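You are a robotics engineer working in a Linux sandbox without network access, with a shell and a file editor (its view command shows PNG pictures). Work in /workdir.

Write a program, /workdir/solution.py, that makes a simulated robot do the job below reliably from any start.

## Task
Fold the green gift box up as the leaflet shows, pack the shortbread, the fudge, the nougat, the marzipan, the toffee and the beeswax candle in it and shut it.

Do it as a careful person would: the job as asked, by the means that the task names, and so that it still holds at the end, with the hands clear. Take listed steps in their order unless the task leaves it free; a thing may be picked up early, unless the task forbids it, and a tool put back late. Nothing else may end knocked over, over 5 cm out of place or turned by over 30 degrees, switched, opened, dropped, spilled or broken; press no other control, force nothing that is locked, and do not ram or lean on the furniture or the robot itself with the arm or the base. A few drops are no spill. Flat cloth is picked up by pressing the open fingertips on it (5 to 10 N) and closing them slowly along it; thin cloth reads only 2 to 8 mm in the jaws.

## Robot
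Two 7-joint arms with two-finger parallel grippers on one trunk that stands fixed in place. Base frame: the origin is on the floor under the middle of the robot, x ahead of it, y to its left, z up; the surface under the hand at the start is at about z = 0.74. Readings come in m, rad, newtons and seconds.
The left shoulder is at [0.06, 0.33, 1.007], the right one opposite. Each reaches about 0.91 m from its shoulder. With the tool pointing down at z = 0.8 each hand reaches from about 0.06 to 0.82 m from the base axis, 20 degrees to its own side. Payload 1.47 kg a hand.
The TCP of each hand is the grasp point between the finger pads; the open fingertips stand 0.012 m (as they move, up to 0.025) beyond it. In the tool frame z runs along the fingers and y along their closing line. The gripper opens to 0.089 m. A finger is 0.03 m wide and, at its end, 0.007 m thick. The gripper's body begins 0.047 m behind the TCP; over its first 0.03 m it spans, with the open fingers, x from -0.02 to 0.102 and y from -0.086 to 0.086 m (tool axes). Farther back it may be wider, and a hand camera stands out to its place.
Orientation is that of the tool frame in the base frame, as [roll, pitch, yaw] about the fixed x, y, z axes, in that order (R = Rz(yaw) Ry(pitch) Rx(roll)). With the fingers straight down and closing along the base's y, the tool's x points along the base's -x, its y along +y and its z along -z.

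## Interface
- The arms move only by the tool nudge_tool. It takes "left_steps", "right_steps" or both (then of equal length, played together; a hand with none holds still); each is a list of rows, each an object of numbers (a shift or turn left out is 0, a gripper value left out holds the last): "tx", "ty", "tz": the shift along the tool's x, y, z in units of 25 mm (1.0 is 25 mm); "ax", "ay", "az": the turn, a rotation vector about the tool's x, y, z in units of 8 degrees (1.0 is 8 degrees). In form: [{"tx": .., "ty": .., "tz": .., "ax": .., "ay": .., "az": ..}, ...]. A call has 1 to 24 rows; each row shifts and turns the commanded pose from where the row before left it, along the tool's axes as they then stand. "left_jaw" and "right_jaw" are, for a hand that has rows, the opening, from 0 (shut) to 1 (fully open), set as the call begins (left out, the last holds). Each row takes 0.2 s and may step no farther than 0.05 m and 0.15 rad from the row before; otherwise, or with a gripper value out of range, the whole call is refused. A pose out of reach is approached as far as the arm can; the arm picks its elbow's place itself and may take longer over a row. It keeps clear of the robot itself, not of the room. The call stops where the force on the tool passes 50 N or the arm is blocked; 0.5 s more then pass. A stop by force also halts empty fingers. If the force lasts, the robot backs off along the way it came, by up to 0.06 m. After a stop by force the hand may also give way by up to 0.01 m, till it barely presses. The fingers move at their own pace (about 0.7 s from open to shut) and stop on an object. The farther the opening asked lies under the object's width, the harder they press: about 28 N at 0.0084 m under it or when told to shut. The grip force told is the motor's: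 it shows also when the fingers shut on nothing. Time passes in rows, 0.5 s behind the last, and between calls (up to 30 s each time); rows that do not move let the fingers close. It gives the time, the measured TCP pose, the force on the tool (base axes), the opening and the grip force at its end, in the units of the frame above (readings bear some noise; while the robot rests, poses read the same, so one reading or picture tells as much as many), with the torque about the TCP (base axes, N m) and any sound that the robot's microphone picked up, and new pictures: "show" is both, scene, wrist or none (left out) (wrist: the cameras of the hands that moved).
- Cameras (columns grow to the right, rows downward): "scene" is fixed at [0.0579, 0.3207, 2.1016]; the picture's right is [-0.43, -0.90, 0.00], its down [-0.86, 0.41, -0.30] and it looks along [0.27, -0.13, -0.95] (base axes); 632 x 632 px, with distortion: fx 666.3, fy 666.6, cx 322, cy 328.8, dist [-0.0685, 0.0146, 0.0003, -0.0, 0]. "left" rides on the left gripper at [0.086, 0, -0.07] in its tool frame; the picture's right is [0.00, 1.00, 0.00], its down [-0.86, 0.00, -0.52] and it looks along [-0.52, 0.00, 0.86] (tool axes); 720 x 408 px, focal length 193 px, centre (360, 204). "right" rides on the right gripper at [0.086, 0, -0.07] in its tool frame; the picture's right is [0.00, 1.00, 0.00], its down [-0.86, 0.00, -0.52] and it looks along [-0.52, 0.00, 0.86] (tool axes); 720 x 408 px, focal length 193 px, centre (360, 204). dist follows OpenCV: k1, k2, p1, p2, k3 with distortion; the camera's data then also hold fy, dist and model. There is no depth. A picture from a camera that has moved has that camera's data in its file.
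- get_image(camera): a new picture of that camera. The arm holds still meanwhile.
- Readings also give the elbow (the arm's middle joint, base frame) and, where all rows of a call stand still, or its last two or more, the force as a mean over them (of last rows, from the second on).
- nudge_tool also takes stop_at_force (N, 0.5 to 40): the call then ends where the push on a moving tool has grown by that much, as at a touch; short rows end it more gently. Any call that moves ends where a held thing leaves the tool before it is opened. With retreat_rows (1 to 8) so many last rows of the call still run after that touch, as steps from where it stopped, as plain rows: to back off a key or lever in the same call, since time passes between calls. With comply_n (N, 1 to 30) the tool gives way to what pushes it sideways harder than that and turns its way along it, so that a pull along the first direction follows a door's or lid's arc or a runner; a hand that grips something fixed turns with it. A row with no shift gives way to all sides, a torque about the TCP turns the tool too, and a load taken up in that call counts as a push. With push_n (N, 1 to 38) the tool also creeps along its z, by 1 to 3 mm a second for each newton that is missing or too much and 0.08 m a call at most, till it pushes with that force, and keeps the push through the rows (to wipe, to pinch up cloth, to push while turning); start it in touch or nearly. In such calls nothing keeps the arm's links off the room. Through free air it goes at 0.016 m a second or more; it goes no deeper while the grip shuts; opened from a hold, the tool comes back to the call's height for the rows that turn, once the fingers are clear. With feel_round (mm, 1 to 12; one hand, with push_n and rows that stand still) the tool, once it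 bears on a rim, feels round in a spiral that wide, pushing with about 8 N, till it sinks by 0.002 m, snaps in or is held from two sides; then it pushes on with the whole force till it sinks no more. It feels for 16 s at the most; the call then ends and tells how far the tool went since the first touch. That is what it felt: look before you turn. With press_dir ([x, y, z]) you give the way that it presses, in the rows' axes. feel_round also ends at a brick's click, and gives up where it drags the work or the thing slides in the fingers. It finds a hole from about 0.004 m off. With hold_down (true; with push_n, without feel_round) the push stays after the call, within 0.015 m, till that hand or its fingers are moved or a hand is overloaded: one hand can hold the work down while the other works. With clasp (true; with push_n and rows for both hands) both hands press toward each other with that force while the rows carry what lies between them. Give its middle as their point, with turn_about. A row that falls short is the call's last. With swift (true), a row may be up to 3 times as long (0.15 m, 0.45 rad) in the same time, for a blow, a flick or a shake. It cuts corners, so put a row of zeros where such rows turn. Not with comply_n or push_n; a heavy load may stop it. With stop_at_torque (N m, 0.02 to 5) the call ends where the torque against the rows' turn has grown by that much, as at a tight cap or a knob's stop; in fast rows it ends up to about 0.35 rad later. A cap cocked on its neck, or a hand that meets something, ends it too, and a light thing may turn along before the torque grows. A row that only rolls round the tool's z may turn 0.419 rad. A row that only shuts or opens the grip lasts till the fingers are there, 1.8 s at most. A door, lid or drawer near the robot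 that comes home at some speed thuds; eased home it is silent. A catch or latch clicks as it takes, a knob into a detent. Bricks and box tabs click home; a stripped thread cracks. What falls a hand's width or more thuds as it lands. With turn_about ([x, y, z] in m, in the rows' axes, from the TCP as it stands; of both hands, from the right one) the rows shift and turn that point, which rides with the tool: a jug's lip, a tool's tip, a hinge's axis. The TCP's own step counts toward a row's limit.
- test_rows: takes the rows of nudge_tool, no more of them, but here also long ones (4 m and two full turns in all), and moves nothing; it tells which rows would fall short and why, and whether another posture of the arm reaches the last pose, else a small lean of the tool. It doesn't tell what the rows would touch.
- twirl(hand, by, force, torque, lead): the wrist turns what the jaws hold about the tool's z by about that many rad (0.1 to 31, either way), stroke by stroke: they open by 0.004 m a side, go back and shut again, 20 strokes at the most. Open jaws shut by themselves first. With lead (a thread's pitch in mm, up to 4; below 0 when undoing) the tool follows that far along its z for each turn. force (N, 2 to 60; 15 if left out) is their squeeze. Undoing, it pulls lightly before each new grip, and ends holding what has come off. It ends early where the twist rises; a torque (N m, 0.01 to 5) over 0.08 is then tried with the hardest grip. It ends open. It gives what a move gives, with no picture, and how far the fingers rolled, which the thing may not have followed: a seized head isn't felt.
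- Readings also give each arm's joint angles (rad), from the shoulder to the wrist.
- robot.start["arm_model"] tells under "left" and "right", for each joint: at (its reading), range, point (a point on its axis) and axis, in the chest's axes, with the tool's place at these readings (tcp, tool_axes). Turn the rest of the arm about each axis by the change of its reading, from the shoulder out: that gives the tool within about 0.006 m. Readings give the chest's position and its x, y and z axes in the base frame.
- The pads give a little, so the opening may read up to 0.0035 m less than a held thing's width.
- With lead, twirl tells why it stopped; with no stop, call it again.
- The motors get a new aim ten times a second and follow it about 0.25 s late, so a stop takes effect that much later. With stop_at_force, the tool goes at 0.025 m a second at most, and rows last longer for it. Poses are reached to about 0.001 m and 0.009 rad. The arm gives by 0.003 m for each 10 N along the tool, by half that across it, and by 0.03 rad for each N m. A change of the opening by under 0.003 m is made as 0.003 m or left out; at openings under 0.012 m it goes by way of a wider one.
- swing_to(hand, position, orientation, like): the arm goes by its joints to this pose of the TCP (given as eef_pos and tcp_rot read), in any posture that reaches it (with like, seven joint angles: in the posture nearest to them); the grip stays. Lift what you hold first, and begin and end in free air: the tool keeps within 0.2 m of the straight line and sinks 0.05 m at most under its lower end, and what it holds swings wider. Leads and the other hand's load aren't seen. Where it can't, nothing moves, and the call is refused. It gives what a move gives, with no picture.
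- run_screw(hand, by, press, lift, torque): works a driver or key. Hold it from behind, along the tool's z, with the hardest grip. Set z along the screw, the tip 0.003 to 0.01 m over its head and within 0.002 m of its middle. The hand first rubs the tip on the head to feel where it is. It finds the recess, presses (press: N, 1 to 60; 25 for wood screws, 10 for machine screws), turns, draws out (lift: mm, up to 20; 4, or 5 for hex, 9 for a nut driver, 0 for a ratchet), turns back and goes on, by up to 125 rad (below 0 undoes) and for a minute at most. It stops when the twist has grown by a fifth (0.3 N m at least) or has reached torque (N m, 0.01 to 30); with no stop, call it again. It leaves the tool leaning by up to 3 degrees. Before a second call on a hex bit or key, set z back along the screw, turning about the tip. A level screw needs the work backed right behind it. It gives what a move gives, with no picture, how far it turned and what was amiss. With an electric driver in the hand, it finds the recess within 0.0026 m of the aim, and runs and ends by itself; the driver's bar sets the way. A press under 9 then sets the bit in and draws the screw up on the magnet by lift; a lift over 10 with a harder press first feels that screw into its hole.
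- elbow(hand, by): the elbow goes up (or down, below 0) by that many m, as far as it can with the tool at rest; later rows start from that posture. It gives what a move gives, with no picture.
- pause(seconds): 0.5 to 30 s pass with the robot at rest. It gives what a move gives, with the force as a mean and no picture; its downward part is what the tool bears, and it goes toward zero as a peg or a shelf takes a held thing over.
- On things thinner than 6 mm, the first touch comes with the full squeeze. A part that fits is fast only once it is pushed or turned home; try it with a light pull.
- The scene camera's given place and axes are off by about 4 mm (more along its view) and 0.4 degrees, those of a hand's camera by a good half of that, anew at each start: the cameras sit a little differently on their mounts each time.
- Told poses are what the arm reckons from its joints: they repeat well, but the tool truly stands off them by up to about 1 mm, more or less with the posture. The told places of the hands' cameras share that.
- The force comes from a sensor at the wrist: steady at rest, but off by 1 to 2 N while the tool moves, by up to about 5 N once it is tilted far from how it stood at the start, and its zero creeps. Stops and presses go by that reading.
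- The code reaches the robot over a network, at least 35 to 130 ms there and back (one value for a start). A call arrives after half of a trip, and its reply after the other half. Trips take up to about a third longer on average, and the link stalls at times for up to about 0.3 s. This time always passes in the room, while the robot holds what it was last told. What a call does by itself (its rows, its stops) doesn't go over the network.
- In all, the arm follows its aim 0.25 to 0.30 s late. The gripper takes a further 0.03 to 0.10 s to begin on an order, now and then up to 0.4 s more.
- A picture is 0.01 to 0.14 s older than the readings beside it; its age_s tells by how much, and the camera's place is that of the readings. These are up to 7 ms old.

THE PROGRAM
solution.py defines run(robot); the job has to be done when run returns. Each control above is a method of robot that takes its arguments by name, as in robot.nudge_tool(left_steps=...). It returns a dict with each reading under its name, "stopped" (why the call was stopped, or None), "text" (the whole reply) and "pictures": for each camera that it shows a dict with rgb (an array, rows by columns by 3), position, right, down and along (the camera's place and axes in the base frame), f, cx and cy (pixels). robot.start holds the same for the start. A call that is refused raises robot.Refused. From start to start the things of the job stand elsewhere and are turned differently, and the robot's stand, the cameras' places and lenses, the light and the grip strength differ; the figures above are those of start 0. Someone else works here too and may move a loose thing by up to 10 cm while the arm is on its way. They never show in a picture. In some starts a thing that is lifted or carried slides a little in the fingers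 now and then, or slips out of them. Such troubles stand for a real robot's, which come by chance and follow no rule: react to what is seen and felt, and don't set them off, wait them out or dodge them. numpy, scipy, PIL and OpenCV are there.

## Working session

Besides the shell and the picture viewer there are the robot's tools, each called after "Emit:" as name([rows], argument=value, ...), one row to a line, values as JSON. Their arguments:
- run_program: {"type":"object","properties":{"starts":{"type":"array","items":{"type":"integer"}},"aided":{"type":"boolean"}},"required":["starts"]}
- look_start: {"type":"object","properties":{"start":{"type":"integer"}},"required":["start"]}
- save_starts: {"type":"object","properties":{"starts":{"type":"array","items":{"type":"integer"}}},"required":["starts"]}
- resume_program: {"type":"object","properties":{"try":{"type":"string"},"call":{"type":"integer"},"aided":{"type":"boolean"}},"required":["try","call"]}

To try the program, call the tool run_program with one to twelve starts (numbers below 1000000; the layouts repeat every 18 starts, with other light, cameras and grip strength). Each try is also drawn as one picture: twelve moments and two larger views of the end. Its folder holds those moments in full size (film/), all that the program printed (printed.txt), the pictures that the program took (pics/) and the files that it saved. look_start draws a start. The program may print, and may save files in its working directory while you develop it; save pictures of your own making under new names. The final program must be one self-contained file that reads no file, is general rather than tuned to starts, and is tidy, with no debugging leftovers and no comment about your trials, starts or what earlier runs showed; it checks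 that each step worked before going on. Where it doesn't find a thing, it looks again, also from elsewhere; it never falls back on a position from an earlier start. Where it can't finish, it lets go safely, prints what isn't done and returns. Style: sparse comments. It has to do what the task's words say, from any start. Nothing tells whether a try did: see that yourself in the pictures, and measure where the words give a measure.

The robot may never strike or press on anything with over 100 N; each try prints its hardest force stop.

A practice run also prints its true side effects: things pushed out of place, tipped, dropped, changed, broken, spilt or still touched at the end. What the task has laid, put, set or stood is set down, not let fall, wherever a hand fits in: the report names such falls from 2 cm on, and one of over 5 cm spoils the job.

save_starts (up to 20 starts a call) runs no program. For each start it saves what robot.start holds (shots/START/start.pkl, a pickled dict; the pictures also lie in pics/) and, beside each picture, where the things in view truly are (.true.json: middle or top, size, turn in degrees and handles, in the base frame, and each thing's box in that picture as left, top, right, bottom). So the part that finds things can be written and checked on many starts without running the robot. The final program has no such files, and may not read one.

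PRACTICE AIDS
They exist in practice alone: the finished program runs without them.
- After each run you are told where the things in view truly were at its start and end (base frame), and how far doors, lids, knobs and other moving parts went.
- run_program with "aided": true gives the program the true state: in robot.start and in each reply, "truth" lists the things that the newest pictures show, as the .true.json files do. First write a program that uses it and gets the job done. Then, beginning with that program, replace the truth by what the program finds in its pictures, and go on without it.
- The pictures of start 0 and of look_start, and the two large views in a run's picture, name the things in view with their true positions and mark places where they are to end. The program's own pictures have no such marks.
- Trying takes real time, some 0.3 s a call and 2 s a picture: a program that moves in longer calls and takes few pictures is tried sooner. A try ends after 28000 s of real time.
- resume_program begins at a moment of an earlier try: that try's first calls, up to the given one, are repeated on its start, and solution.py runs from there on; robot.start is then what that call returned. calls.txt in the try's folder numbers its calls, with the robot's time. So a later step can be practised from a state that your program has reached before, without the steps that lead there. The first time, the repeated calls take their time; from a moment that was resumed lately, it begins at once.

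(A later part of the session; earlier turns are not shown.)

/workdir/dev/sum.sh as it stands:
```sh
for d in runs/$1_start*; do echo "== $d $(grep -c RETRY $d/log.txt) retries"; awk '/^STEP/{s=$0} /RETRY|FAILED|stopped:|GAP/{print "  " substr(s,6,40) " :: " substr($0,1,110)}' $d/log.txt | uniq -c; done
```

```bash
cd /workdir; sed -n 420,540p src/e_job.py; cat src/z_dev.py
```

```text
        g, thing, slot = self.g, self.things[name], self.slot(name)
        turn = 0 if thing.round else (slot.yaw - thing.yaw + 90) % 180 - 90
        on = lambda t, cam, gap=0: (V(*t.middle[:2], TABLE + CARD + t.size[2] + TIP[2] + gap), ori(cam))
        way = self.go([Way(R, 0, [on(thing, cam, 0.06), on(thing, cam), on(slot, cam + turn), on(slot, cam + turn, 0.065)], None, 0.05 * az(cam)[1])
                       for cam in thing.yaw + V(0, 90, 180, 270)])
        if g.move({R: [raised(way.keys[1], 0.003)]}, step=0.01, stop_at_force=4):
            raise Stopped(f'the {name} does not lie flat')
        g.move({R: [g.loaded(R, pose, 5 * UP, TIP) for pose in way.keys[1:3]]}, step=0.004)
        g.move({R: way.keys[2:3] * 2 + way.keys[3:] * 2}, step=0.02)
        return self.spot(name, self.pictures([R]), slot, 0.012)

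    def set_down(self, h, place, box):
        g = self.g
        self.see()
        turn = rot(UP, self.box.state[2] - box[2])
        place = self.centre + turn @ (place[0] - V(*box[:2], TABLE)), turn @ place[1]
        if g.move({h: [raised(place, 0.062), raised(place, 0.028)]}, step=0.02):
            return False
        g.move({h: [raised(place, 0.008), raised(place, 0.004), raised(place, 0.002), place]}, step=0.004, stop_at_force=5)
        self.rep(h, f"set {g.width(h)} {g.last[h + '_finger_force']}")  # DEV
        return self.holds(h)

    def shut(self):
        """The left hand swings the lid over and cradles it while the right leads the tuck in behind the front wall."""
        g, w, self.creases = self.g, 0.085, ('back wall', 'lid', 'tuck')
        if self.closed():
            return True
        now = self.box['back wall'], min(self.box['lid'], 55)

        def behind(N, wall, lid, along, gap=0):
            p = BACK + 0.0483 * radial(90, wall) + along * radial(90, wall + lid) + (CARD / 2 + gap) * radial(90, wall + lid - 90)
            return self.P(p, N, V(0, -np.sign(N[1, 1]) * (w / 2 + 0.005), tip_ext(w)))

        def cradle(N, z, v=0.079):
            return self.P(V(0, v, z), N, V(0, np.sign(N[1, 1]) * w / 2, tip_ext(w)))

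        def swing(N):
            stages = ((45, 1, 0.13, 0.012), (60, 4, 0.125, 0.004), (75, 8, 0.12), (90, 12, 0.11), (90, 25, 0.1), (90, 42, 0.09), (90, 55, 0.085))
            approach = [(*now, np.interp(sum(now), (60, 145), (along, 0.085)), gap) for along, gap in ((0.19, 0.05), (0.13, 0.03), (0.13, 0.025))]
            return [behind(N, *a) for a in approach + [s for s in stages if sum(s[:2]) > sum(now)]]

        ways = [Way(L, w, [raised(swing(N)[0], 0.05)] + swing(N) + [cradle(N, 0.024)], N, 0) for N in (ori(0, 30, 90), ori(180, 30, 90))]
        N = self.arrange(ways, {R: [((0, -0.0974, 0.04), ori(270, 30, 270))]}, 11).detail
        g.move({L: swing(N)[:2]}, step=0.02)
        g.move({L: swing(N)[2:]}, step=0.012)
        self.rep(L, 'pushed', snap=True)  # DEV
        g.move({L: [cradle(N, 0.052, 0.083), cradle(N, 0.041)]}, step=0.005)
        self.rep(L, 'cradle', snap=True)  # DEV
        at = lambda v, z: self.P(V(0, v, z), ori(270, 8, 270), V(-0.015, 0, TIP[2]))
        (p, M), self.held = g.pose(R), None
        g.move({R: [(p + self.axes @ d, M) for d in (V(0, 0, 0), V(0, -0.004, 0.002), V(0, -0.025, 0.005))] + [at(-0.105, 0.085)]}, step=0.008)
        self.rep(R, 'outside', snap=True)  # DEV
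        g.move({R: [at(-0.092, 0.083), at(-0.083, 0.068), at(-0.075, 0.06), at(-0.0625, 0.056)]}, step=0.005)
        self.rep(R, 'tucked', snap=True)  # DEV
        g.move({L: [cradle(N, 0.024)]}, step=0.004)
        self.rep(L, 'down', snap=True)  # DEV
        g.move({R: [at(-0.085, 0.056), at(-0.085, 0.095), at(-0.045, 0.095), at(-0.045, 0.075)]}, step=0.01)
        self.expect({'back wall': 88, 'lid': 91, 'tuck': 87, 'back ear': 90})
        g.move({R: [at(-0.045, 0.048)]}, step=0.002)
        self.rep(R, 'home', snap=True)  # DEV
        g.move({L: [g.shifted(L, self.axes @ V(0, 0.02, 0.07))]}, step=0.015)
        g.move({R: [g.shifted(R, self.axes @ V(0, -0.04, 0.07))]}, step=0.015)
        g.wait(3)
        self.see(*self.creases)
        return self.closed()

    def closed(self):
        return self.box['back wall'] + self.box['lid'] > 176

    def fold(self):
        base = {L: [(0.045, 0.02), (0, 0.05)], R: [(-0.035, -0.02), (0, -0.05)]}
        lid = {L: [(0, 0.2), (0.03, 0.2), (0.04, 0.24)], R: [(0, 0.17), (-0.03, 0.17), (0.03, 0.17)]}
        for h, spot in ((L, (0, 0.2, CARD)), (R, (-0.06, -0.11, CARD))):
            self.until('feeling for the card', self.gauge, h, spot)
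        self.until('folding the near side', self.flap, 'near side', base, 78)
        self.until('folding the far side', self.flap, 'far side', base, 78)
        for su, sv in ((1, 1), (-1, 1), (-1, -1), (1, -1)):
            self.until('folding an ear', self.ear, su, sv)
        self.until('creasing the inner wall', self.flap, 'inner wall', {L: [(0, 0.05)]}, 45)
        self.until('raising the front wall', self.front_wall)
        self.until('locking the front wall', self.roll)
        self.until('seating the front wall', self.level, 'base')
        self.until('creasing the back wall', self.back_wall)
        for name, least in (('far wing', 84), ('near wing', 84), ('tuck', 30)):
            self.until(f'folding the {name}', self.flap, name, lid, least)
        self.until('setting the tray down', self.level, 'base')

    def fill(self):
        missing = list(THINGS)
        for _ in range(3):
            for name in missing:
                self.until(f'packing the {name}', self.pack, name, [])
            self.look_down(R, self.centre + self.axes @ V(0, 0.06, 0), 0.17)
            views = self.pictures([R])
            missing = [name for name in THINGS if not self.spot(name, views, self.slot(name), 0.018)]
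            if not missing:
                return
        raise Failed('not seen in the box: ' + ', '.join(missing))

    def withdraw(self, *hands):
        self.let_go()
        for h in hands:
            self.go([Way(h, self.g.jaw[h], [self.g.park(h)], None, 0)])


def run(robot):
    job = Job(robot)
    try:
        job.survey()
        job.fold()
        job.fill()
        job.until('shutting the lid', job.shut)
        job.withdraw(L, R)
        note('DONE')  # DEV
    except (Failed, robot.Refused) as why:
        note('FAILED', why)  # DEV
        print(f'Not done: {job.doing} and all that follows ({why}).')
        with suppress(Failed, robot.Refused):
            job.back_off()


import pickle, time
np.set_printoptions(precision=3, suppress=True, linewidth=200)
_f = open('log.txt', 'w')
_h = open('hist.pkl', 'wb')
TRUTH, CALLS, FRESH = {}, [0], set()
NAMES = {'left side': 'near side', 'right side': 'far side', 'left front ear': 'near front ear', 'right front ear': 'far front ear',
         'left back ear': 'near back ear', 'right back ear': 'far back ear', 'left lid wing': 'near wing', 'right lid wing': 'far wing', 'lid flap': 'tuck'}
SNAP = True


def note(*a):
    _f.write(' '.join(str(x) for x in a) + '\n'); _f.flush()


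def keep(*a):
    pickle.dump(a, _h); _h.flush()


def learn(o):
    for t in o.get('truth', []) or []:
        n = t['name'][15:] if 'now' in t else t['name']
        TRUTH[NAMES.get(n, n)] = t; FRESH.add(NAMES.get(n, n))


def trace(g, control, args):
    o = g.last; CALLS[0] += 1; FRESH.clear()
    for l in o['text'].split('\n'):
        if l.strip() and not l.startswith(('clock', 'left_', 'right_', 'chest', 'stopped in', 'left joints', 'right joints')) and 'stops so far' not in l: note('   |', l[:220])
    if o['stopped']: note('   stopped:', o['stopped'][:150])
    keep('call', CALLS[0], control, {k: v for k, v in args.items() if 'steps' not in k}, {k: v for k, v in o.items() if k not in ('pictures', 'text', 'truth')})
    gap = segment_gaps(*[g.arm[h].capsules(g.joints(h), g.width(h)) for h in (L, R)]).min()
    if gap < 0.008: note(f'   GAP {gap:.3f}')


def short(n):
    return n if ' ' not in n else ''.join(w[0] for w in n.split()) + ('g' if 'wing' in n else '')


def angles():
    return ' '.join(f"{short(n)}={t['now']:.0f}" for n, t in sorted(TRUTH.items()) if n in FRESH and 'now' in t and abs(t['now']) > 0.5)


def _pictures(s, hands=(L, R)):
    views = []
    for h in hands:
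        o = s.robot.get_image(camera=h); CALLS[0] += 1; learn(o); views += s.eyes.views(o)
        views[-1].number = CALLS[0]
    return views


def cams(views):
    return [(v.hand, getattr(v, 'number', 0), {k: x for k, x in v.picture.items() if k != 'rgb'}) for v in views]


def _rep(s, h, tag='', point=TIP, snap=False):
    if snap and SNAP and TRUTH and not DRY(s):
        views = s.pictures([R if h == R or tag in ('pushed', 'cradle', 'down') else L])
        keep('snap', CALLS[0], tag, cams(views), s.box.state.copy(), dict(TRUTH), set(FRESH), dict(s.eyes.mount), s.eyes.gain)
    note(f"#{CALLS[0]} {tag} t={s.g.last['clock']} {h[0]} p={np.round(s.at(h, point) * 1000, 1)} F={np.round(s.force(h), 1)} ", angles())


def DRY(s):
    return getattr(s.robot, 'dry', False) is True


def true_state(s):
    x = s.box.state.copy(); b = TRUTH['green gift box']
    for n in s.box.names:
        if n in FRESH and (s.box[n] or abs(TRUTH[n]['now']) > 3): x[s.box.slot(n)] = TRUTH[n]['now']
    x[:3] = *b['centre'][:2], b['yaw']
    if b['tilt'] > 5:
        x[:2] -= HALF_V * (1 - np.cos(D(b['tilt']))) * az(b['yaw'] + 90)[:2]
        x[s.box.slot('base')] = b['tilt']; x[s.box.slot('back wall')] = 0
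    return x


def _seen(s, folded, views, state=None):
    if DRY(s): return None
    st = s.box.state if state is None else state
    keep('see', CALLS[0], folded, cams(views), s.box.state.copy(), dict(TRUTH), set(FRESH), dict(s.eyes.mount), s.eyes.gain)
    keep('job', CALLS[0], {n: tuple(t) for n, t in s.things.items()}, s.held, (s.g.fence, s.g.slopes), dict(s.g.cmd), dict(s.g.jaw), dict(s.g.zero), st, dict(s.g.rise))
    text = f"#{CALLS[0]} see {folded} t={s.g.last['clock']} agree={s.eyes.agreement(st, views).sum(1).round()} d={((st - s.box.state)[:3] * (1000, 1000, 1)).round(1)}"
    if not TRUTH:
        note(text, ' '.join(f'{short(n)}={st[s.box.slot(n)]:.0f}' for n in s.box.names if st[s.box.slot(n)]))
        return state
    x = true_state(s); e = st - x
    note(text, 'err', (e[:3] * (1000, 1000, 1)).round(1), ' '.join(f'{short(n)}={x[i]:.0f}' + (f'({e[i]:+.0f})' if abs(e[i]) > 3 else '') + '?' * (n not in FRESH and n != 'base') for n in s.box.names for i in [s.box.slot(n)] if st[i] or x[i]))


def _spotted(s, name, views, sighting):
    if DRY(s): return
    keep('spot', CALLS[0], name, cams(views), s.box.state.copy(), dict(TRUTH), set(FRESH), dict(s.eyes.mount), s.eyes.gain, tuple(sighting))
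    text = f'#{CALLS[0]} spot{len(views)} {name.split()[-1]} {sighting.score:.2f} local {(s.local(sighting.middle) * 1000).round(1)} {sighting.yaw}' + ' SIDE' * (sighting.size != THINGS[name])
    if name in FRESH:
        t = TRUTH[name]; text += f" err {((sighting.middle[:2] - t['centre'][:2]) * 1000).round(1)} {(sighting.yaw - t['yaw'] + 90) % 180 - 90:.0f} tilt {t['tilt']} z {t['foot_top_z']}"
    note(text)


Bench.rep, Bench.seen, Bench.pictures, Bench.spotted = _rep, _seen, _pictures, _spotted
```

```bash
cd /workdir; cat src/c_rig.py; cat src/a_kin.py
```

```text
class Failed(Exception):
    """The job cannot be finished."""


class Stopped(Failed):
    """A step was broken off and may be tried again."""


def lowest(M, w=0):
    """The fingertip corner (tool frame) that lies lowest with the tool turned by M."""
    return V(-0.015 * np.clip(M[2, 0] * 20, -1, 1), -(w / 2 + 0.007) * np.clip(M[2, 1] * 20, -1, 1), tip_ext(w))


def raised(pose, dz):
    return pose[0] + dz * UP, pose[1]


def beside_gripper(pose, w, P):
    """How far points lie outside the gripper and its camera."""
    q = (P - pose[0]) @ pose[1]
    behind = tip_ext(w) - q[:, 2]
    thick = np.interp(behind, (0.03, 0.045, 0.075, 0.1), (0.015, 0.02, 0.02, 0.036))
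    wide = w / 2 + np.interp(behind, (0, 0.03, 0.045, 0.07), (0.007, 0.01, 0.021, 0.055 - 0.13 * w))
    camera = np.linalg.norm(q - (0.09, 0, -0.072), axis=1) - 0.023
    return np.minimum(camera, np.max([np.abs(q[:, 0]) - thick, np.abs(q[:, 1]) - wide, -behind], 0))


class Hands:
    """Moves both arms through poses (position, rotation matrix) and finds free ways for them."""

    def __init__(self, robot):
        self.robot, self.last, self.rise = robot, robot.start, {L: 0, R: 0}
        self.arm = {h: Arm(robot.start, h) for h in (L, R)}
        self.cmd = {h: self.pose(h) for h in (L, R)}
        self.jaw = {h: self.width(h) for h in (L, R)}
        self.zero = {h: np.zeros(6) for h in (L, R)}
        self.fence = self.slopes = self.obstacles = self.yielding = self.carrying = None

    def pose(self, h):
        return self.last[h + '_eef_pos'] + self.rise[h] * UP, Rot.from_euler('xyz', self.last[h + '_tcp_rot']).as_matrix()

    def joints(self, h):
        return np.array(self.last[h + '_joint angles'])

    def width(self, h):
        return self.last[h + '_gripper_width']

    def wrench(self, h):
        return np.r_[self.last[h + '_ft_force'], self.last[h + '_torque']] - self.zero[h]

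    def tare(self, h):
        self.zero[h] = self.zero[h] + self.wrench(h)

    def call(self, control, **args):
        self.last = getattr(self.robot, control)(**args)
        trace(self, control, args)  # DEV
        return self.last

    def wait(self, seconds):
        self.call('pause', seconds=seconds)

    def sync(self, h):
        """Work the commanded pose out from the measured one and the load."""
        p, M = self.pose(h)
        w = self.wrench(h)
        d, r = self.arm[h].give(self.joints(h), w[:3], w[3:])
        self.cmd[h] = p - d, rotvec(-r) @ M

    def loaded(self, h, pose, force, point):
        """The command that holds the tool at pose while force acts on that point of it."""
        q = self.arm[h].ik(pose, self.joints(h))
        d, r = self.arm[h].give(self.joints(h) if q is None else q, force, np.cross(pose[1] @ point, force))
        return pose[0] - d, rotvec(-r) @ pose[1]

    def move(self, paths, step=0.04, jaw=None, **mode):
        """Lead the hands through lists of poses. Tells whether a touch that was felt for, or a lost load, ended the move."""
        seq, jaw = {h: [self.cmd[h]] for h in paths}, jaw or {}
        for i in range(max(map(len, paths.values()))):
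            legs = {h: (seq[h][-1], P[min(i, len(P) - 1)]) for h, P in paths.items()}
            turns = {h: logrot(a[1].T @ b[1]) for h, (a, b) in legs.items()}
            n = int(np.ceil(max(max(np.linalg.norm(b[0] - a[0]) / step, np.linalg.norm(turns[h]) / 0.148, 1e-3)
                                for h, (a, b) in legs.items()) - 1e-6))
            for h, (a, b) in legs.items():
                seq[h] += [(a[0] + (b[0] - a[0]) * k / n, a[1] @ rotvec(turns[h] * k / n)) for k in range(1, n + 1)]
        for h, S in seq.items():
            Q, state, total = self.follow(h, S, self.joints(h))[0], self.state(), len(S) - 1
            if Q and self.gap(h, Q, jaw.get(h, self.jaw[h]), state) < min(0, self.gap(h, Q[:1], self.jaw[h], state) - 0.002):
                raise Stopped('the arms would meet')
        for first in range(0, total, 24):
            end, args = min(total, first + 24), dict(mode)
            for h, S in seq.items():
                rows = [np.r_[a[1].T @ (b[0] - a[0]) / 0.025, logrot(a[1].T @ b[1]) / D(8)]
                        for a, b in zip(S[first:end], S[first + 1:end + 1])]
                args[h + '_steps'] = [dict(zip(('tx', 'ty', 'tz', 'ax', 'ay', 'az'), map(float, r))) for r in rows]
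                if h in jaw:
                    self.jaw[h] = jaw[h]
                    args[h + '_jaw'] = float(np.clip(jaw[h] / WMAX, 0, 1))
                self.cmd[h] = S[end]
            stopped, meant = self.call('nudge_tool', **args)['stopped'], dict(self.cmd)
            stopped = stopped or 'out of reach' * ('out of reach' in self.last['text'])
            for h in (L, R):
                if stopped or ('push_n' in mode and h in seq):
                    self.sync(h)
            if 'left the tool' in stopped and not self.carrying:
                # Card that lay between the fingers counts as a held thing.
                here = np.argmin([sum(np.linalg.norm(S[k][0] - self.cmd[h][0]) for h, S in seq.items()) for k in range(first, end)])
                return self.move({h: seq[h][first + here + 1:] if h in seq else [meant[h]] for h in (L, R)}, min(1.1 * step, 0.049), jaw)
            if 'left the tool' in stopped or (stopped and 'stop_at_force' in mode):
                return True
            if stopped:
                raise Stopped(stopped)
        return False

    def grip(self, h, w):
        self.move({h: [self.cmd[h]] * 3}, jaw={h: w})

    def shifted(self, h, d):
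        return self.cmd[h][0] + d, self.cmd[h][1]

    def swing(self, h, pose):
        try:
            self.call('swing_to', hand=h, position=(pose[0] - self.rise[h] * UP).tolist(), like=self.arm[h].solve(pose).tolist(),
                      orientation=Rot.from_matrix(pose[1]).as_euler('xyz').tolist())
        except self.robot.Refused:
            return False
        self.cmd[h] = self.pose(h) if self.last['stopped'] else pose
        return not self.last['stopped']

    def straighten(self, h):
        """Bring an elbow that has drifted back up, if there is room for that."""
        q, goal, w = self.joints(h), self.arm[h].solve(self.cmd[h]), self.jaw[h]
        if not -0.3 < q[2] < 1 and goal is not None and self.arm[h].slack(goal) > 0.1:
            Q = np.linspace(q, goal, 9)
            body = self.body(h, Q, w)
            if self.room(body, fingers=True) > 1 and self.gap(h, Q, w, self.state()) > 0.02 and body[1][:, 2].min() > TABLE + 0.07:
                note('straighten', h, q.round(2))  # DEV
                self.swing(h, self.cmd[h])

    def state(self):
        return {h: (self.joints(h), self.cmd[h], self.jaw[h]) for h in (L, R)}

    def follow(self, h, poses, q):
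        """The joint angles along a list of poses, and how safely the arm gets through them (1: well)."""
        arm, Q = self.arm[h], []
        for pose in poses:
            q = arm.ik(pose, q)
            if q is None:
                return None, -9
            Q.append(q)
        return Q, min(min(arm.slack(q) / 0.12, (abs(q[5]) - 0.05) / 0.2, (arm.cramp(pose, q) - 0.004) / 0.02) for pose, q in zip(poses, Q))

    def body(self, h, Q, w):
        return tuple(np.concatenate(x) for x in zip(*(self.arm[h].capsules(q, w) for q in Q)))

    def gap(self, h, Q, w, state):
        q, _, wide = state[OTHER[h]]
        return segment_gaps(self.body(h, Q, w), self.body(OTHER[h], [q], wide)).min()

    def room(self, body, fingers=False, folding=False):
        """How clear (1: well) an arm stays of the leaning stands behind the fence, and of the work that it isn't folding."""
        P, r = np.vstack([body[0], body[1], (body[0] + body[1]) / 2]), np.tile(body[2], 3)
        high, slope = P[:, 2] - TABLE, np.interp(P[:, 1] - r, self.fence[:, 1], self.slopes)
        before = (self.back(P[:, 1]) + slope * np.minimum(high, STAND) - P[:, 0]) / np.hypot(1, slope)
        before = np.where(high > STAND, np.hypot(np.maximum(before, 0), high - STAND), before)
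        low = ((body[2] > 0.02) | fingers) & (np.minimum(body[0], body[1])[:, 2] - body[2] < self.obstacles[0][:, 2].max() + 0.03)
        work = (segment_gaps([x[low] for x in body], self.obstacles) + folding * self.yielding).min(initial=1)
        return min((before - r).min() + 0.002, work) / 0.008

    def back(self, y):
        return np.interp(y, self.fence[:, 1], self.fence[:, 0])

    def glance(self, h, poses, w, **how):
        """A quick rating of some poses by themselves, and the room that the arm takes up in them."""
        q = self.arm[h].solve(poses[0], self.joints(h))
        Q, score = (None, -9) if q is None else self.follow(h, poses, q)
        if score <= 0:
            return score, None
        body = self.body(h, Q, w)
        return min(score, self.room(body, **how), 1), body

    def rate(self, h, poses, w, state, beat=0, **how):
        """How safe a path is (1: well clear of everything), and the state after it."""
        Q, score = self.follow(h, poses, state[h][0])
        if score <= beat:
            return score, None
        score = min(score, 1, self.gap(h, Q, w, state) / 0.022, self.room(self.body(h, Q, w), **how))
        return score, {**state, h: (Q[-1], poses[-1], w)}

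    def legs(self, start, goal, floor):
        """The straight ways between two poses, turning either way round, with the fingertips above floor and a load level."""
        (la, ca), (lb, cb) = split(start[1]), split(goal[1])
        a, b = (np.maximum(p + M @ TIP, V(-9, -9, TABLE + floor)) for p, M in (start, goal))
        short = (cb - ca + 180) % 360 - 180
        for turn in (short, short - np.copysign(360, short)):
            n = int(np.ceil(max(np.linalg.norm(b - a) / 0.04, np.hypot(D(turn), np.linalg.norm(lb - la)) / 0.142, 1)))
            spin, poses = turn if self.carrying else 0, []
            for t in np.linspace(0, 1, n + 1):
                M = rotvec(rot(UP, t * spin) @ ((1 - t) * la + t * rot(UP, -spin) @ lb)) @ ori(ca + t * turn)
                poses.append((a + t * (b - a) - M @ TIP, M))
            yield poses

    def park(self, h):
        return V(0.36, 0.53 if h == L else -0.25, 0.95), ori(70 if h == L else -40)

    def route(self, h, goal, w, state):
        """The best free way to a pose: its score, its poses and the state after it."""
        start = state[h][1]
        mid = (start[0] + goal[0]) / 2
        away = V(-0.04, 0.08 if h == L else -0.08, 0.03)
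        vias = [(mid + d, M) for d in (away, 2 * away, V(0.06, away[1], 0.06)) for M in (goal[1], start[1])]
        best, clear = (0, None, None), max(0.085, self.obstacles[0][:, 2].max() - TABLE + 0.025)
        for via, floor in product([None] + vias + [self.park(h)], (0.072, clear) if self.carrying else (clear, 0.075)):
            if via is None:
                ways = self.legs(start, goal, floor)
            else:
                ways = (a + b for a in self.legs(start, via, floor) for b in self.legs(via, goal, floor))
            for way in ways:
                ahead = way if way[0][0][2] > start[0][2] + 0.035 else way[1:]
                score, after = self.rate(h, ahead + [goal], w, state, best[0], fingers=floor < clear)
                if score > best[0] + 0.05:
                    best = score, way + [goal], after
                if best[0] >= 0.7:
                    return best
        return best

    def plan(self, goals, lifting=None, stay=None):
        """Free ways for a list of (hand, pose, jaw), in either order. Unless it is to stay, a hand may first make way."""
        other = OTHER[goals[0][0]]
        orders = [goals, goals[::-1]][:len(goals)] + [[(other, self.park(other), self.jaw[other])] + goals] * (other != stay)
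        best, now = (0, None, None), self.state()
        if lifting:
            pose = raised(self.pose(lifting), 0.06)
            now[lifting] = self.arm[lifting].ik(pose, now[lifting][0]), pose, 0
        for order in orders:
            state, total, moves = now, 1, []
            for h, goal, w in order:
                score, way, state = self.route(h, goal, w, state)
                total = min(total, score)
                moves.append((h, way, w))
                if total <= best[0]:
                    break
            if total > best[0] + 0.05:
                best = total, moves, state
            if best[0] >= 0.7:
                break
        return best

    def travel(self, moves):
        """Go along planned ways. Returns False if a carried thing was lost."""
        for h, way, w in moves:
            if self.move({h: way + way[-1:]}, step=0.045, jaw={h: w}):
                return False
            (p, M), goal = self.pose(h), way[-1]
            if np.linalg.norm(p - goal[0]) > 0.002 or np.linalg.norm(logrot(M @ goal[1].T)) > 0.015:
                note('resync', np.round((p - goal[0]) * 1000, 1), np.round(logrot(M @ goal[1].T), 3))  # DEV
                self.cmd[h] = p, M
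                self.move({h: [goal] * 2})
            self.tare(h)
        return True
from collections import namedtuple
from contextlib import suppress
from itertools import product

import cv2
import numpy as np
from scipy.spatial.transform import Rotation as Rot

L, R = 'left', 'right'
OTHER = {L: R, R: L}
D = np.radians
WMAX = 0.0888
GIVE = np.array([0.62, 0.84, 1.3, 1.25, 1.5, 2.3, 0.8]) * 1e-3


def V(*a):
    return np.array(a, float)


def unit(v):
    return v / np.linalg.norm(v)


def rotvec(v):
    return cv2.Rodrigues(np.asarray(v, float))[0]


def logrot(M):
    return Rot.from_matrix(M).as_rotvec()


def rot(axis, deg):
    return rotvec(unit(np.asarray(axis, float)) * D(deg))


def az(deg):
    return V(np.cos(D(deg)), np.sin(D(deg)), 0)


UP = V(0, 0, 1)


def ori(cam, lean=0, to=0):
    """Fingers down, the camera towards azimuth cam, the wrist leaning towards azimuth to."""
    return rot(az(to + 90), lean) @ rot(UP, cam - 180) @ np.diag([-1., 1, -1])


def split(M):
    """An orientation as the lean's rotation vector and the camera's azimuth."""
    axis = np.cross(UP, -M[:, 2])
    lean = axis / (np.linalg.norm(axis) + 1e-12) * np.arccos(np.clip(-M[2, 2], -1, 1))
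    x = rotvec(-lean) @ M[:, 0]
    return lean, np.degrees(np.arctan2(x[1], x[0]))


def tip_ext(w):
    return 0.055 * np.cos(np.arcsin((w / 2 - 0.009) / 0.055)) - 0.0299


TIP = V(0, 0, tip_ext(0))


def segment_gaps(a, b):
    """Gaps between two sets of capsules (start, end, radius)."""
    p, d1, q, d2 = a[0][:, None], (a[1] - a[0])[:, None], b[0][None], (b[1] - b[0])[None]
    r = p - q
    A, E, B = (d1 * d1).sum(-1) + 1e-12, (d2 * d2).sum(-1) + 1e-12, (d1 * d2).sum(-1)
    C, F = (d1 * r).sum(-1), (d2 * r).sum(-1)
    s = np.clip((B * F - C * E) / (A * E - B * B + 1e-15), 0, 1)
    t = np.clip((B * s + F) / E, 0, 1)
    s = np.clip((B * t - C) / A, 0, 1)
    return np.linalg.norm(r + s[..., None] * d1 - t[..., None] * d2, axis=-1) - a[2][:, None] - b[2][None]


class Arm:
    def __init__(self, start, hand):
        m = start['arm_model'][hand]
        C, o = np.array(start['chest axes']).T, np.array(start['chest position'])
        self.side = 1 if hand == R else -1
        self.q0, self.lim = np.array(m['at']), np.array(m['range'])
        self.pt = np.array(m['point']) @ C.T + o
        self.ax = np.array([unit(C @ a) for a in m['axis']])
        self.K = np.array([np.cross(np.eye(3), a) for a in self.ax])
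        self.KK = self.K @ self.K
        self.p0 = C @ np.array(m['tcp']) + o
        self.R0 = Rot.from_matrix(C @ np.array(m['tool_axes']).T).as_matrix()

    def fk(self, q):
        d = (q - self.q0)[:, None, None]
        turn = np.eye(3) + np.sin(d) * self.K + (1 - np.cos(d)) * self.KK
        M, t, P, A = np.eye(3), np.zeros(3), np.empty((7, 3)), np.empty((7, 3))
        for i in range(7):
            P[i], A[i] = M @ self.pt[i] + t, M @ self.ax[i]
            M = M @ turn[i]
            t = P[i] - M @ self.pt[i]
        return M @ self.p0 + t, M @ self.R0, P, A

    def ik(self, pose, q, swivel=None, rounds=30):
        q = np.array(q, float)
        for _ in range(rounds):
            p, M, P, A = self.fk(q)
            e = np.concatenate([pose[0] - p, 0.3 * cv2.Rodrigues(pose[1] @ M.T)[0][:, 0]])
            J = np.vstack([np.cross(A, p - P).T, 0.3 * A.T])
            if swivel is not None:
                J, e = np.vstack([J, 0.3 * np.eye(7)[2]]), np.append(e, 0.3 * (swivel - q[2]))
            if e @ e < 1e-8:
                return q
            d = J.T @ np.linalg.solve(J @ J.T + 1e-4 * np.eye(len(e)), e)
            q += d * min(1, 0.4 / np.abs(d).max())
        return None

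    def slack(self, q):
        """Least angle left to a joint limit or to the stretched elbow."""
        return min((q - self.lim[:, 0]).min(), (self.lim[:, 1] - q).min(), q[3] - 0.62)

    def solve(self, pose, q=None):
        """Joint angles for a pose: with the elbow up, or else as reached from q."""
        d = pose[0] - 0.2 * pose[1][:, 2] - self.pt[1]
        if q is None:
            bearing = np.arctan2(d[1], d[0])
            q = self.ik(pose, [self.side * bearing, 0.3, 0, 1.8, 0, 1.0, self.side * (bearing - D(split(pose[1])[1]))], 0)
        else:
            q = self.ik(pose, q + self.side * np.eye(7)[6] * D(split(self.fk(q)[1])[1] - split(pose[1])[1]))
        if q is not None:
            q[6] = (q[6] + np.pi) % (2 * np.pi) - np.pi
        return q

    def give(self, q, force, torque):
        p, M, P, A = self.fk(q)
        J, z = np.vstack([np.cross(A, p - P).T, A.T]), M[:, 2]
        d = J @ (GIVE * (J.T @ np.r_[force, torque]))
        return d[:3] + 0.00017 * force + 0.00011 * z * (z @ force), d[3:] + 0.029 * torque

    def capsules(self, q, w):
        p, M, P, A = self.fk(q)
        sh, el, wr, fl, z = P[1], P[3], P[5], P[6], M[:, 2]
        up, fore, s2, s4, s6 = (self.side * A[i] for i in (2, 4, 1, 3, 5))
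        C = [(sh - 0.25 * UP, sh, 0.06), (sh, sh + 0.075 * s2, 0.057),
             (sh + 0.07 * s2, sh + 0.07 * s2 + 0.13 * up, 0.055), (sh + 0.14 * up, el, 0.06),
             (el - 0.07 * s4, el + 0.01 * s4, 0.055), (el - 0.07 * s4, wr - 0.24 * fore - 0.05 * s4, 0.052),
             (wr - 0.3 * fore, wr - 0.15 * fore, 0.048), (wr - 0.15 * fore, wr - 0.08 * fore - 0.05 * s6, 0.04),
             (wr - 0.08 * fore - 0.05 * s6, wr - 0.055 * s6, 0.037), (wr - 0.055 * s6, wr + 0.005 * s6, 0.045),
             (wr, fl - 0.097 * z, 0.046), (fl - 0.105 * z, fl - 0.01 * z, 0.043)]
        e = tip_ext(w)
        T = [((0.035, 0, -0.125), (0.09, 0, -0.075), 0.011), ((0.09, 0, -0.072), (0.09, 0, -0.072), 0.021),
             ((-0.033, 0, -0.115), (-0.033, 0, -0.09), 0.024)]
        for s in (-1, 1):
            knuckle = (0, s * (0.042 + 0.37 * w), -0.047 - 0.1 * w)
            T += [((0, s * 0.018, -0.125), (0, s * 0.028, -0.077), 0.034), ((0, s * 0.035, -0.075), knuckle, 0.013),
                  (knuckle, (0, s * (w / 2 + 0.008), e - 0.045), 0.013)]
            T += [((x, s * (w / 2 + 0.005), e - 0.045), (x, s * (w / 2 + 0.003), e - 0.006), 0.006) for x in (-0.009, 0.009)]
        a, b, r = (np.array(x) for x in zip(*C))
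        ta, tb, tr = (np.array(x) for x in zip(*T))
        return np.vstack([a, p + ta @ M.T]), np.vstack([b, p + tb @ M.T]), np.r_[r, tr]

    def cramp(self, pose, q):
        """The gap between the hand and the arm's own shoulder."""
        if np.linalg.norm((pose[0] - self.pt[1])[:2]) > 0.3:
            return 1
        body = self.capsules(q, WMAX)
        return segment_gaps([x[:2] for x in body], [x[11:] for x in body]).min()
```

```bash
cd /workdir; sh dev/sum.sh 052 | cut -c1-220; cat /tmp/h.py
```

```text
== runs/052_start61 2 retries
      1   packing the fudge ('fudge',) ::    stopped: stopped in row 8 (right hand): the force on the tool changed by as much as was asked; the commande
      1   packing the nougat ('nougat',) :: RETRY None
      1   packing the toffee ('toffee',) ::    stopped: stopped in row 8 (right hand): the force on the tool changed by as much as was asked; the commande
      1   packing the toffee ('toffee',) :: RETRY None
      1   shutting the lid () ::    stopped: stopped in row 4 (left hand): the held thing left the tool; the commanded pose is now the measured
      1   shutting the lid () ::    stopped: stopped in row 13 (left hand): the held thing left the tool; the commanded pose is now the measure
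== runs/052_start64 3 retries
      1   folding the far side ('far side',) ::    stopped: stopped in row 4 (right hand): the force on the tool passed its limit at 50 N (the readings are fr
      1   folding the far side ('far side',) :: RETRY stopped in row 4 (right hand): the force
      1   locking the front wall () ::    stopped: stopped in row 8 (left hand): the force on the tool passed its limit at 50 N (the readings are fro
      1   locking the front wall () :: RETRY stopped in row 8 (left hand): the force 
      1   locking the front wall () ::    stopped: stopped in row 3 (right hand): the held thing left the tool; the commanded pose is now the measure
      1   packing the toffee ('toffee',) :: RETRY None
== runs/052_start65 2 retries
      1   folding the near side ('near side',) :: RETRY None
      1   packing the fudge ('fudge',) :: RETRY None
      1   packing the toffee ('toffee',) ::    stopped: stopped in row 8 (right hand): the force on the tool changed by as much as was asked; the commande
== runs/052_start72 0 retries
      1   locking the front wall () ::    stopped: stopped in row 5 (right hand): the held thing left the tool; the commanded pose is now the measure
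      1   locking the front wall () ::    stopped: stopped in row 2 (right hand): the held thing left the tool; the commanded pose is now the measure
      1   packing the toffee ('toffee',) ::    stopped: stopped in row 8 (right hand): the force on the tool changed by as much as was asked; the commande
== runs/052_start73 1 retries
      1   packing the marzipan ('marzipan',) :: RETRY None
== runs/052_start74 2 retries
      1   folding the near side ('near side',) ::    stopped: stopped in row 3 (left hand): the force on the tool passed its limit at 50 N (the readings are fro
      1   folding the near side ('near side',) :: RETRY stopped in row 3 (left hand): the force 
      1   locking the front wall () ::    stopped: stopped in row 6 (left hand): the force on the tool passed its limit at 50 N (the readings are fro
      1   locking the front wall () :: RETRY stopped in row 6 (left hand): the force 
      1   locking the front wall () ::    stopped: stopped in row 2 (right hand): the held thing left the tool; the commanded pose is now the measure
      1   packing the beeswax candle ('beeswax can ::    stopped: stopped in row 8 (right hand): the force on the tool changed by as much as was asked; the commande
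== runs/052_start75 2 retries
      1   locking the front wall () ::    stopped: stopped in row 4 (left hand): the force on the tool passed its limit at 50 N (the readings are fro
      1   locking the front wall () :: RETRY stopped in row 4 (left hand): the force 
      1   locking the front wall () ::    stopped: stopped in row 2 (right hand): the held thing left the tool; the commanded pose is now the measure
      1   packing the fudge ('fudge',) :: RETRY None
      1   packing the marzipan ('marzipan',) ::    GAP 0.005
      1   shutting the lid () ::    stopped: stopped in row 13 (left hand): the held thing left the tool; the commanded pose is now the measure
== runs/052_start77 0 retries
      1   packing the fudge ('fudge',) ::    stopped: stopped in row 8 (right hand): the force on the tool changed by as much as was asked; the commande
      1   packing the nougat ('nougat',) ::    stopped: stopped in row 8 (right hand): the force on the tool changed by as much as was asked; the commande
== runs/052_start78 0 retries
== runs/052_start80 1 retries
      1   packing the marzipan ('marzipan',) :: RETRY None
== runs/052_start88 0 retries
== runs/052_start89 5 retries
      1   creasing the inner wall ('inner wall',) ::    stopped: stopped in row 4 (left hand): the force on the tool passed its limit at 50 N (the readings are fro
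      1   creasing the inner wall ('inner wall',) :: RETRY stopped in row 4 (left hand): the force 
      1   creasing the inner wall ('inner wall',) ::    stopped: stopped in row 4 (left hand): the force on the tool passed its limit at 50 N (the readings are fro
      1   creasing the inner wall ('inner wall',) :: RETRY stopped in row 4 (left hand): the force 
      1   locking the front wall () ::    stopped: stopped in row 5 (left hand): the force on the tool passed its limit at 50 N (the readings are fro
      1   locking the front wall () :: RETRY stopped in row 5 (left hand): the force 
      1   locking the front wall () ::    stopped: stopped in row 6 (right hand): the held thing left the tool; the commanded pose is now the measure
      1   locking the front wall () ::    stopped: stopped in row 2 (right hand): the held thing left the tool; the commanded pose is now the measure
      1   locking the front wall () :: RETRY None
      1   folding the near wing ('near wing',) :: RETRY None
      1   shutting the lid () ::    stopped: stopped in row 13 (left hand): the held thing left the tool; the commanded pose is now the measure
import sys,pickle,numpy as np
from scipy.spatial.transform import Rotation as Rot
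np.set_printoptions(precision=4,suppress=True,linewidth=200)
def hist(d):
    f=open(f'runs/{d}/hist.pkl','rb'); out=[]
    while 1:
        try: out.append(pickle.load(f))
        except EOFError: return out
d,a,b,h=sys.argv[1],int(sys.argv[2]),int(sys.argv[3]),sys.argv[4]
for r in hist(d):
    if r[0]=='call' and a<=r[1]<=b:
        o=r[4]; M=Rot.from_euler('xyz',o[h+'_tcp_rot']).as_matrix()
        print(r[1],r[2],{k:(np.round(v,2) if not isinstance(v,str) else v) for k,v in r[3].items()},o['clock'],o[h+'_eef_pos'],'y_z',round(M[2,1],3),'x_z',round(M[2,0],3),'w',o[h+'_gripper_width'],o[h+'_finger_force'],o[h+'_ft_force'],(o['stopped'] or '')[:40])
```

```bash
cd /workdir; for s in 64 74 75 89; do echo "=== $s"; grep -n -B7 -A5 "passed its limit" runs/052_start$s/log.txt | cut -c1-260; done
```

```text
=== 64
40-arrange left score 1.00 cost 0.00 0.20 moves 2 hold (0, -0.05, 0.003) -30.0 [ 27. -19.   0.]
41-#64 see () t=102.0 agree=[215.  63.] d=[ 0.1  2.3 -0.3] err [-1.4  1.4 -0.2] ns=89 nfe=-38 nbe=-38(-3)?
42-#66 hold t=105.9 r p=[  0.4 -51.6   0.9] F=[ 1.8  1.1 24.6]  
43-#67 hold t=106.8 r p=[  0.4 -51.7   0.9] F=[ 1.6  0.9 30.3]  
44-#69 see () t=106.8 agree=[191.  62.] d=[ 0.5 -0.1  0. ] err [-0.9  1.4 -0.2] ns=89 nfe=-38 nbe=-41?
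45-#71 in t=110.7 l p=[144.2   5.2   0.9] F=[ 3.  -0.3  0.1]  
46-#72 in t=112.6 l p=[141.    5.7   4.5] F=[11.9 -0.2 -0.1]  
47:   stopped: stopped in row 4 (right hand): the force on the tool passed its limit at 50 N (the readings are from after the stop); the commanded pose is now the me
48-RETRY stopped in row 4 (right hand): the force
49-#77 see ('far side', 'far front ear', 'far back ear') t=120.3 agree=[307.  54.] d=[-4.3 -1.   1.3] err [-2.2  1.3 -0.9] ns=89 nfe=-38 nbe=-42? fs=0 ffe=0 fbe=0
50-straighten right [-1.11 -0.16  2.11  2.43  1.15  0.13  0.37]
51-arrange left score 1.00 cost 0.00 0.21 moves 2 hold (0, -0.05, 0.003) -30.0 [33. -0.  0.]
52-#82 see () t=135.8 agree=[227.  48.] d=[ 0.7 -0.9  0.1] err [-1.5  0.4 -0.7] ns=89 nfe=-38 nbe=-41? fs=0 ffe=0 fbe=0
--
117-#183 roll t=300.0 r p=[  0.7 -44.1  43.1] F=[-3.8  4.1 15.5]  fbe=92 ffe=90 fw=89 iw=100 nbe=90 nfe=89 wt=13
118-#186 roll t=306.4 r p=[  0.2 -46.7  35.3] F=[0.2 7.3 3.9]  fbe=92 ffe=90 fw=90 iw=113 nbe=90 nfe=90 wt=13
119-#187 w 0.03 0.0312 3.0 t=307.8 r p=[  0.4 -63.5  32.7] F=[-0.2  4.6  7.3]  
120-#188 w 0.021 0.0268 11.4 t=309.6 r p=[  0.3 -64.9  30.4] F=[-1.6  4.  10.3]  
121-#189 w 0.013 0.022 15.1 t=311.4 r p=[  0.5 -67.3  27.2] F=[-1.2  3.8  8.3]  
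122-#191 w 0 0.0172 15.4 t=313.2 r p=[  0.5 -69.5  24.2] F=[-1.5  2.9  6.1]  fbe=92 ffe=90 fw=90 iw=125 nbe=90 nfe=90 wt=37
123-#192 w 0.02 0.0208 1.7 t=314.6 r p=[  0.6 -67.8  24.5] F=[-0.3  1.   3.3]  
124:   stopped: stopped in row 8 (left hand): the force on the tool passed its limit at 50 N (the readings are from after the stop); the commanded pose is now the mea
125-RETRY stopped in row 8 (left hand): the force 
126-#197 see ('front wall', 'inner wall') t=323.8 agree=[ 63. 245.] d=[ 10.3 -65.    3.1] err [5.8 5.4 2.1] base=33(-33) fw=57(+50) wt=15(-6) iw=106(-70) ns=90(-12) nfe=88(-6) nbe=84(-9)? fs=83(-4)? ffe=88(-9) fbe=92(-3)
127-arrange left score 1.00 cost 0.00 0 moves 1 84.0
128-arrange right score 1.00 cost 0.00 0 moves 1 -96.0
129-#201 see ['base', 'front wall', 'wall top', 'inner wall', 'back wall', 'lid', 'tuck', 'near side', 'near front ear', 'near back ear', 'near wing', 'far side', 'far front ear', 'far back ear', 'far wing'] t=334.5 agree=[343.  18.] d=[ -1.7 -33.9  -2.5] err 
=== 74
24-STEP folding the near side ('near side',)
25-arrange right score 1.00 cost 0.02 0.19 moves 2 hold (0.045, 0.02, 0.003) 90.0 [-33.   0.   0.]
26-#34 see () t=68.6 agree=[192.  49.] d=[-0.6  3.2 -0.2] err [0.6 2.7 0.4] 
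27-#36 hold t=71.7 l p=[44.9 20.4  2.5] F=[-0.5  0.8 30.3]  
28-#38 see () t=71.7 agree=[163.  35.] d=[0.3 0.8 0. ] err [1.  3.4 0.4] 
29-#40 in t=74.5 r p=[-144.1   -4.7   -2.1] F=[-1.5  0.5 -0.2]  
30-#41 in t=75.8 r p=[-143.1   -4.9   -2.3] F=[-12.   -2.9   1.4]  
31:   stopped: stopped in row 3 (left hand): the force on the tool passed its limit at 50 N (the readings are from after the stop); the commanded pose is now the mea
32-RETRY stopped in row 3 (left hand): the force 
33-#46 see ('near side', 'near front ear', 'near back ear') t=83.2 agree=[206.  20.] d=[4.6 1.  0.5] err [ 0.5  2.5 -0.1] ns=0(+4) nbe=0
34-straighten left [ 0.28 -0.31 -0.42  2.68  0.63  0.83  1.16]
35-arrange right score 1.00 cost 0.02 0.19 moves 2 hold (0.045, 0.02, 0.003) 90.0 [-33.   0.   0.]
36-#51 see () t=89.3 agree=[205.  36.] d=[ 0.2 -0.1 -0.2] err [ 0.7  2.3 -0.3] ns=0 nbe=-0(-3)
--
115-#181 roll t=299.9 r p=[  0.1 -45.3  37.7] F=[-1.9  4.6  7.6]  fbe=90 ffe=90 fw=89 iw=108 nbe=87 nfe=90 wt=14
116-#184 roll t=306.0 r p=[ -0.1 -46.9  34.7] F=[0.2 5.8 3.2]  fbe=90 ffe=90 fw=90 iw=115 nbe=87 nfe=90 wt=12
117-#185 w 0.03 0.0312 2.5 t=307.4 r p=[  0.3 -63.6  32.5] F=[-1.7  3.   7. ]  
118-#186 w 0.021 0.0272 15.5 t=308.6 r p=[  0.2 -65.1  31.6] F=[-3.9  1.  11.9]  
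119-#187 w 0.013 0.0232 21.8 t=309.8 r p=[  0.3 -67.1  31.3] F=[-4.7 -0.  15.5]  
120-#189 w 0 0.018 19.6 t=311.6 r p=[  0.6 -69.6  28.5] F=[-3.3 -0.2 12.5]  fbe=90 ffe=90 fw=90 iw=126 nbe=87 nfe=90 wt=31
121-#190 w 0.02 0.0213 3.2 t=312.9 r p=[  0.1 -67.9  25.2] F=[-1.8 -1.9  5.7]  
122:   stopped: stopped in row 6 (left hand): the force on the tool passed its limit at 50 N (the readings are from after the stop); the commanded pose is now the mea
123-RETRY stopped in row 6 (left hand): the force 
124-#195 see ('front wall', 'inner wall') t=320.9 agree=[ 78. 249.] d=[  8.1 -51.3  -0. ] err [9.8 4.6 1.9] base=24(-24) fw=49(+49) wt=15(-14) iw=92(-50) ns=86(-14) nfe=83(-3) nbe=83(-7)? fs=79(-5)? ffe=84 fbe=89
125-arrange left score 1.00 cost 0.00 0 moves 1 79.0
126-arrange right score 1.00 cost 0.00 0 moves 1 -101.0
127-#199 see ['base', 'front wall', 'wall top', 'inner wall', 'back wall', 'lid', 'tuck', 'near side', 'near front ear', 'near back ear', 'near wing', 'far side', 'far front ear', 'far back ear', 'far wing'] t=331.6 agree=[325.  23.] d=[ -2.8 -48.3  -1.8] err 
=== 75
106-#164 roll t=260.0 r p=[  0.5 -43.3  44.6] F=[-2.9  5.  17.6]  fbe=90 ffe=90 fw=89 iw=100 nbe=90 nfe=89 wt=11
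107-#167 roll t=266.0 r p=[  0.5 -46.1  36.1] F=[1.  7.5 4.8]  fbe=90 ffe=90 fw=90 iw=112 nbe=90 nfe=90 wt=12
108-#168 w 0.03 0.0312 2.1 t=267.3 r p=[  0.3 -63.8  33.4] F=[-1.1  2.8  9.6]  
109-#169 w 0.021 0.0269 18.2 t=269.0 r p=[  0.5 -65.7  31.7] F=[-3.4  0.4 15. ]  
110-#170 w 0.013 0.0228 18.6 t=270.8 r p=[  0.6 -67.7  29.4] F=[-2.5  1.2 14.1]  
111-#172 w 0 0.0175 19.3 t=272.5 r p=[  0.9 -70.   25.6] F=[-0.5  2.1  9.4]  fbe=90 ffe=90 fw=90 iw=125 nbe=90 nfe=90 wt=34
112-#173 w 0.02 0.0223 4.7 t=274.2 r p=[ -0.2 -67.7  23.3] F=[0.1 2.5 2.1]  
113:   stopped: stopped in row 4 (left hand): the force on the tool passed its limit at 50 N (the readings are from after the stop); the commanded pose is now the mea
114-RETRY stopped in row 4 (left hand): the force 
115-#178 see ('front wall', 'inner wall') t=281.9 agree=[272.  26.] d=[ 4.3 -5.6  0.5] err [ 1.2 -2.4 -0.2] fw=52 wt=14(-8) iw=72(+7) ns=79(+9)? nfe=85 nbe=89(-4) fs=81(+6)? ffe=85(-4) fbe=90(-4)
116-arrange right score 1.00 cost 0.00 0.15 moves 2 hold (0, 0.05, 0.003) 90.0 [-25.   0.   0.]
117-resync [1.  2.8 2. ] [-0.002  0.005  0.006]
118-#183 see () t=287.1 agree=[246.  31.] d=[0.  1.2 0.1] err [ 1.2 -1.2 -0. ] fw=52 wt=14(-9) iw=72(+7) ns=87 nfe=82? nbe=89 fs=87 ffe=81? fbe=90
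=== 89
87-STEP creasing the inner wall ('inner wall',)
88-arrange right score 1.00 cost 0.00 0.15 moves 2 hold (0, 0.05, 0.003) 90.0 [-25.   0.   0.]
89-#136 see () t=216.2 agree=[224.  29.] d=[-0.5  1.  -0.1] err [-0.1  1.2  0.4] ns=78? nfe=83 nbe=90 fs=81? ffe=82 fbe=90
90-#138 hold t=219.2 l p=[ 0.7 50.2  2.1] F=[-1.6 -0.2 30.9]  
91-#140 see () t=219.2 agree=[131.  25.] d=[ 0.2 -0.3 -0. ] err [0.1 0.9 0.3] ns=78 nfe=84? nbe=90 fs=79 ffe=83? fbe=90(-4)
92-#142 in t=222.0 r p=[   0.9 -177.5    0.6] F=[-1.2 -4.2  3.6]  
93-#143 in t=223.7 r p=[   1.2 -175.7    0. ] F=[ -3.  -13.9   6.3]  
94:   stopped: stopped in row 4 (left hand): the force on the tool passed its limit at 50 N (the readings are from after the stop); the commanded pose is now the mea
95-RETRY stopped in row 4 (left hand): the force 
96-#148 see ('inner wall',) t=231.1 agree=[278.  31.] d=[0.4 5.1 0.2] err [-0.5 -0.   0.5] iw=0 ns=78 nfe=82(+3)? nbe=90(-4) fs=79 ffe=83? fbe=90(-4)
97-arrange right score 1.00 cost 0.00 0.15 moves 2 hold (0, 0.05, 0.003) 90.0 [-25.   0.   0.]
98-#152 see () t=235.0 agree=[218.  35.] d=[ 0.1  0.6 -0. ] err [-0.5  0.6  0.5] iw=0 ns=80? nfe=83 nbe=90 fs=80? ffe=82 fbe=90(-3)
99-#154 hold t=237.9 l p=[-0.2 49.5  2.1] F=[-1.7 -0.1 31. ]  
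100-#156 see () t=237.9 agree=[130.  39.] d=[ 0.1 -0.7  0. ] err [-0.3 -0.1  0.6] iw=0 ns=78 nfe=83? nbe=90 fs=79 ffe=84? fbe=90(-4)
101-#158 in t=241.6 r p=[   0.7 -176.9    0.8] F=[ 0.4 -3.4  2. ]  
102-#159 in t=243.3 r p=[   0.6 -175.3    0.2] F=[ -1.2 -13.5   4.3]  
103:   stopped: stopped in row 4 (left hand): the force on the tool passed its limit at 50 N (the readings are from after the stop); the commanded pose is now the mea
104-RETRY stopped in row 4 (left hand): the force 
105-#164 see ('inner wall',) t=250.8 agree=[271.  33.] d=[-0.1  5.   0.2] err [-0.5 -0.1 -0.3] iw=1 ns=79? nfe=83 nbe=90(-4) fs=79 ffe=84? fbe=90(-4)
106-berth [0.389 0.225 4.711] [0.02 0.   0.  ]
107-arrange right score 1.00 cost 0.00 0 moves 1 -90.0
108-#167 see () t=255.8 agree=[274.  36.] d=[-0.3  0.1 -0.4] err [-0.8 -0.  -0.7] iw=2? ns=78 nfe=83 nbe=90(-3) fs=79 ffe=85? fbe=90(-3)
--
135-#217 roll t=326.1 r p=[  0.3 -47.9  36.8] F=[0.4 6.7 3.9]  fbe=90 ffe=89 fw=89 iw=108 nbe=90 nfe=90 wt=16
136-#220 roll t=332.1 r p=[  0.2 -48.2  36. ] F=[0.4 6.4 2.7]  fbe=90 ffe=89 fw=88 iw=110 nbe=90 nfe=89 wt=15
137-#221 w 0.03 0.0307 1.5 t=333.4 r p=[  0.3 -67.   31.6] F=[-1.5  1.9  5.2]  
138-#222 w 0.021 0.0256 11.4 t=334.6 r p=[  0.2 -67.2  30.4] F=[-3.9  1.3  8.8]  
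139-#223 w 0.013 0.0208 22.1 t=335.8 r p=[  0.4 -69.3  29.7] F=[-3.6  1.5 10.8]  
140-#225 w 0 0.0173 23.6 t=337.2 r p=[  0.4 -70.7  27.3] F=[-3.5  0.7  8.6]  fbe=90 ffe=90 fw=90 iw=126 nbe=90 nfe=90 wt=33
141-#226 w 0.02 0.0211 3.0 t=338.4 r p=[  0.4 -69.1  24.2] F=[ 0.   1.9 -0.5]  
142:   stopped: stopped in row 5 (left hand): the force on the tool passed its limit at 50 N (the readings are from after the stop); the commanded pose is now the mea
143-RETRY stopped in row 5 (left hand): the force 
144-#231 see ('front wall', 'inner wall') t=346.1 agree=[255.  21.] d=[ 3.7 -2.8  0.8] err [-0.1 -0.3  0.2] fw=52 wt=13(-7) iw=72(+9) ns=88? nfe=85 nbe=90(-3) fs=81(+7)? ffe=85(-4) fbe=90(-4)
145-arrange right score 1.00 cost 0.00 0.15 moves 2 hold (0, 0.05, 0.003) 90.0 [-25.   0.   0.]
146-#235 see () t=349.9 agree=[248.  34.] d=[0.3 1.5 0. ] err [0.2 1.2 0.3] fw=52 wt=13(-8) iw=72(+8) ns=87 nfe=84? nbe=90 fs=87 ffe=81? fbe=90
147-#237 hold t=352.7 l p=[ 0.  50.6  2.3] F=[-1.9 -0.  22.5]  
```

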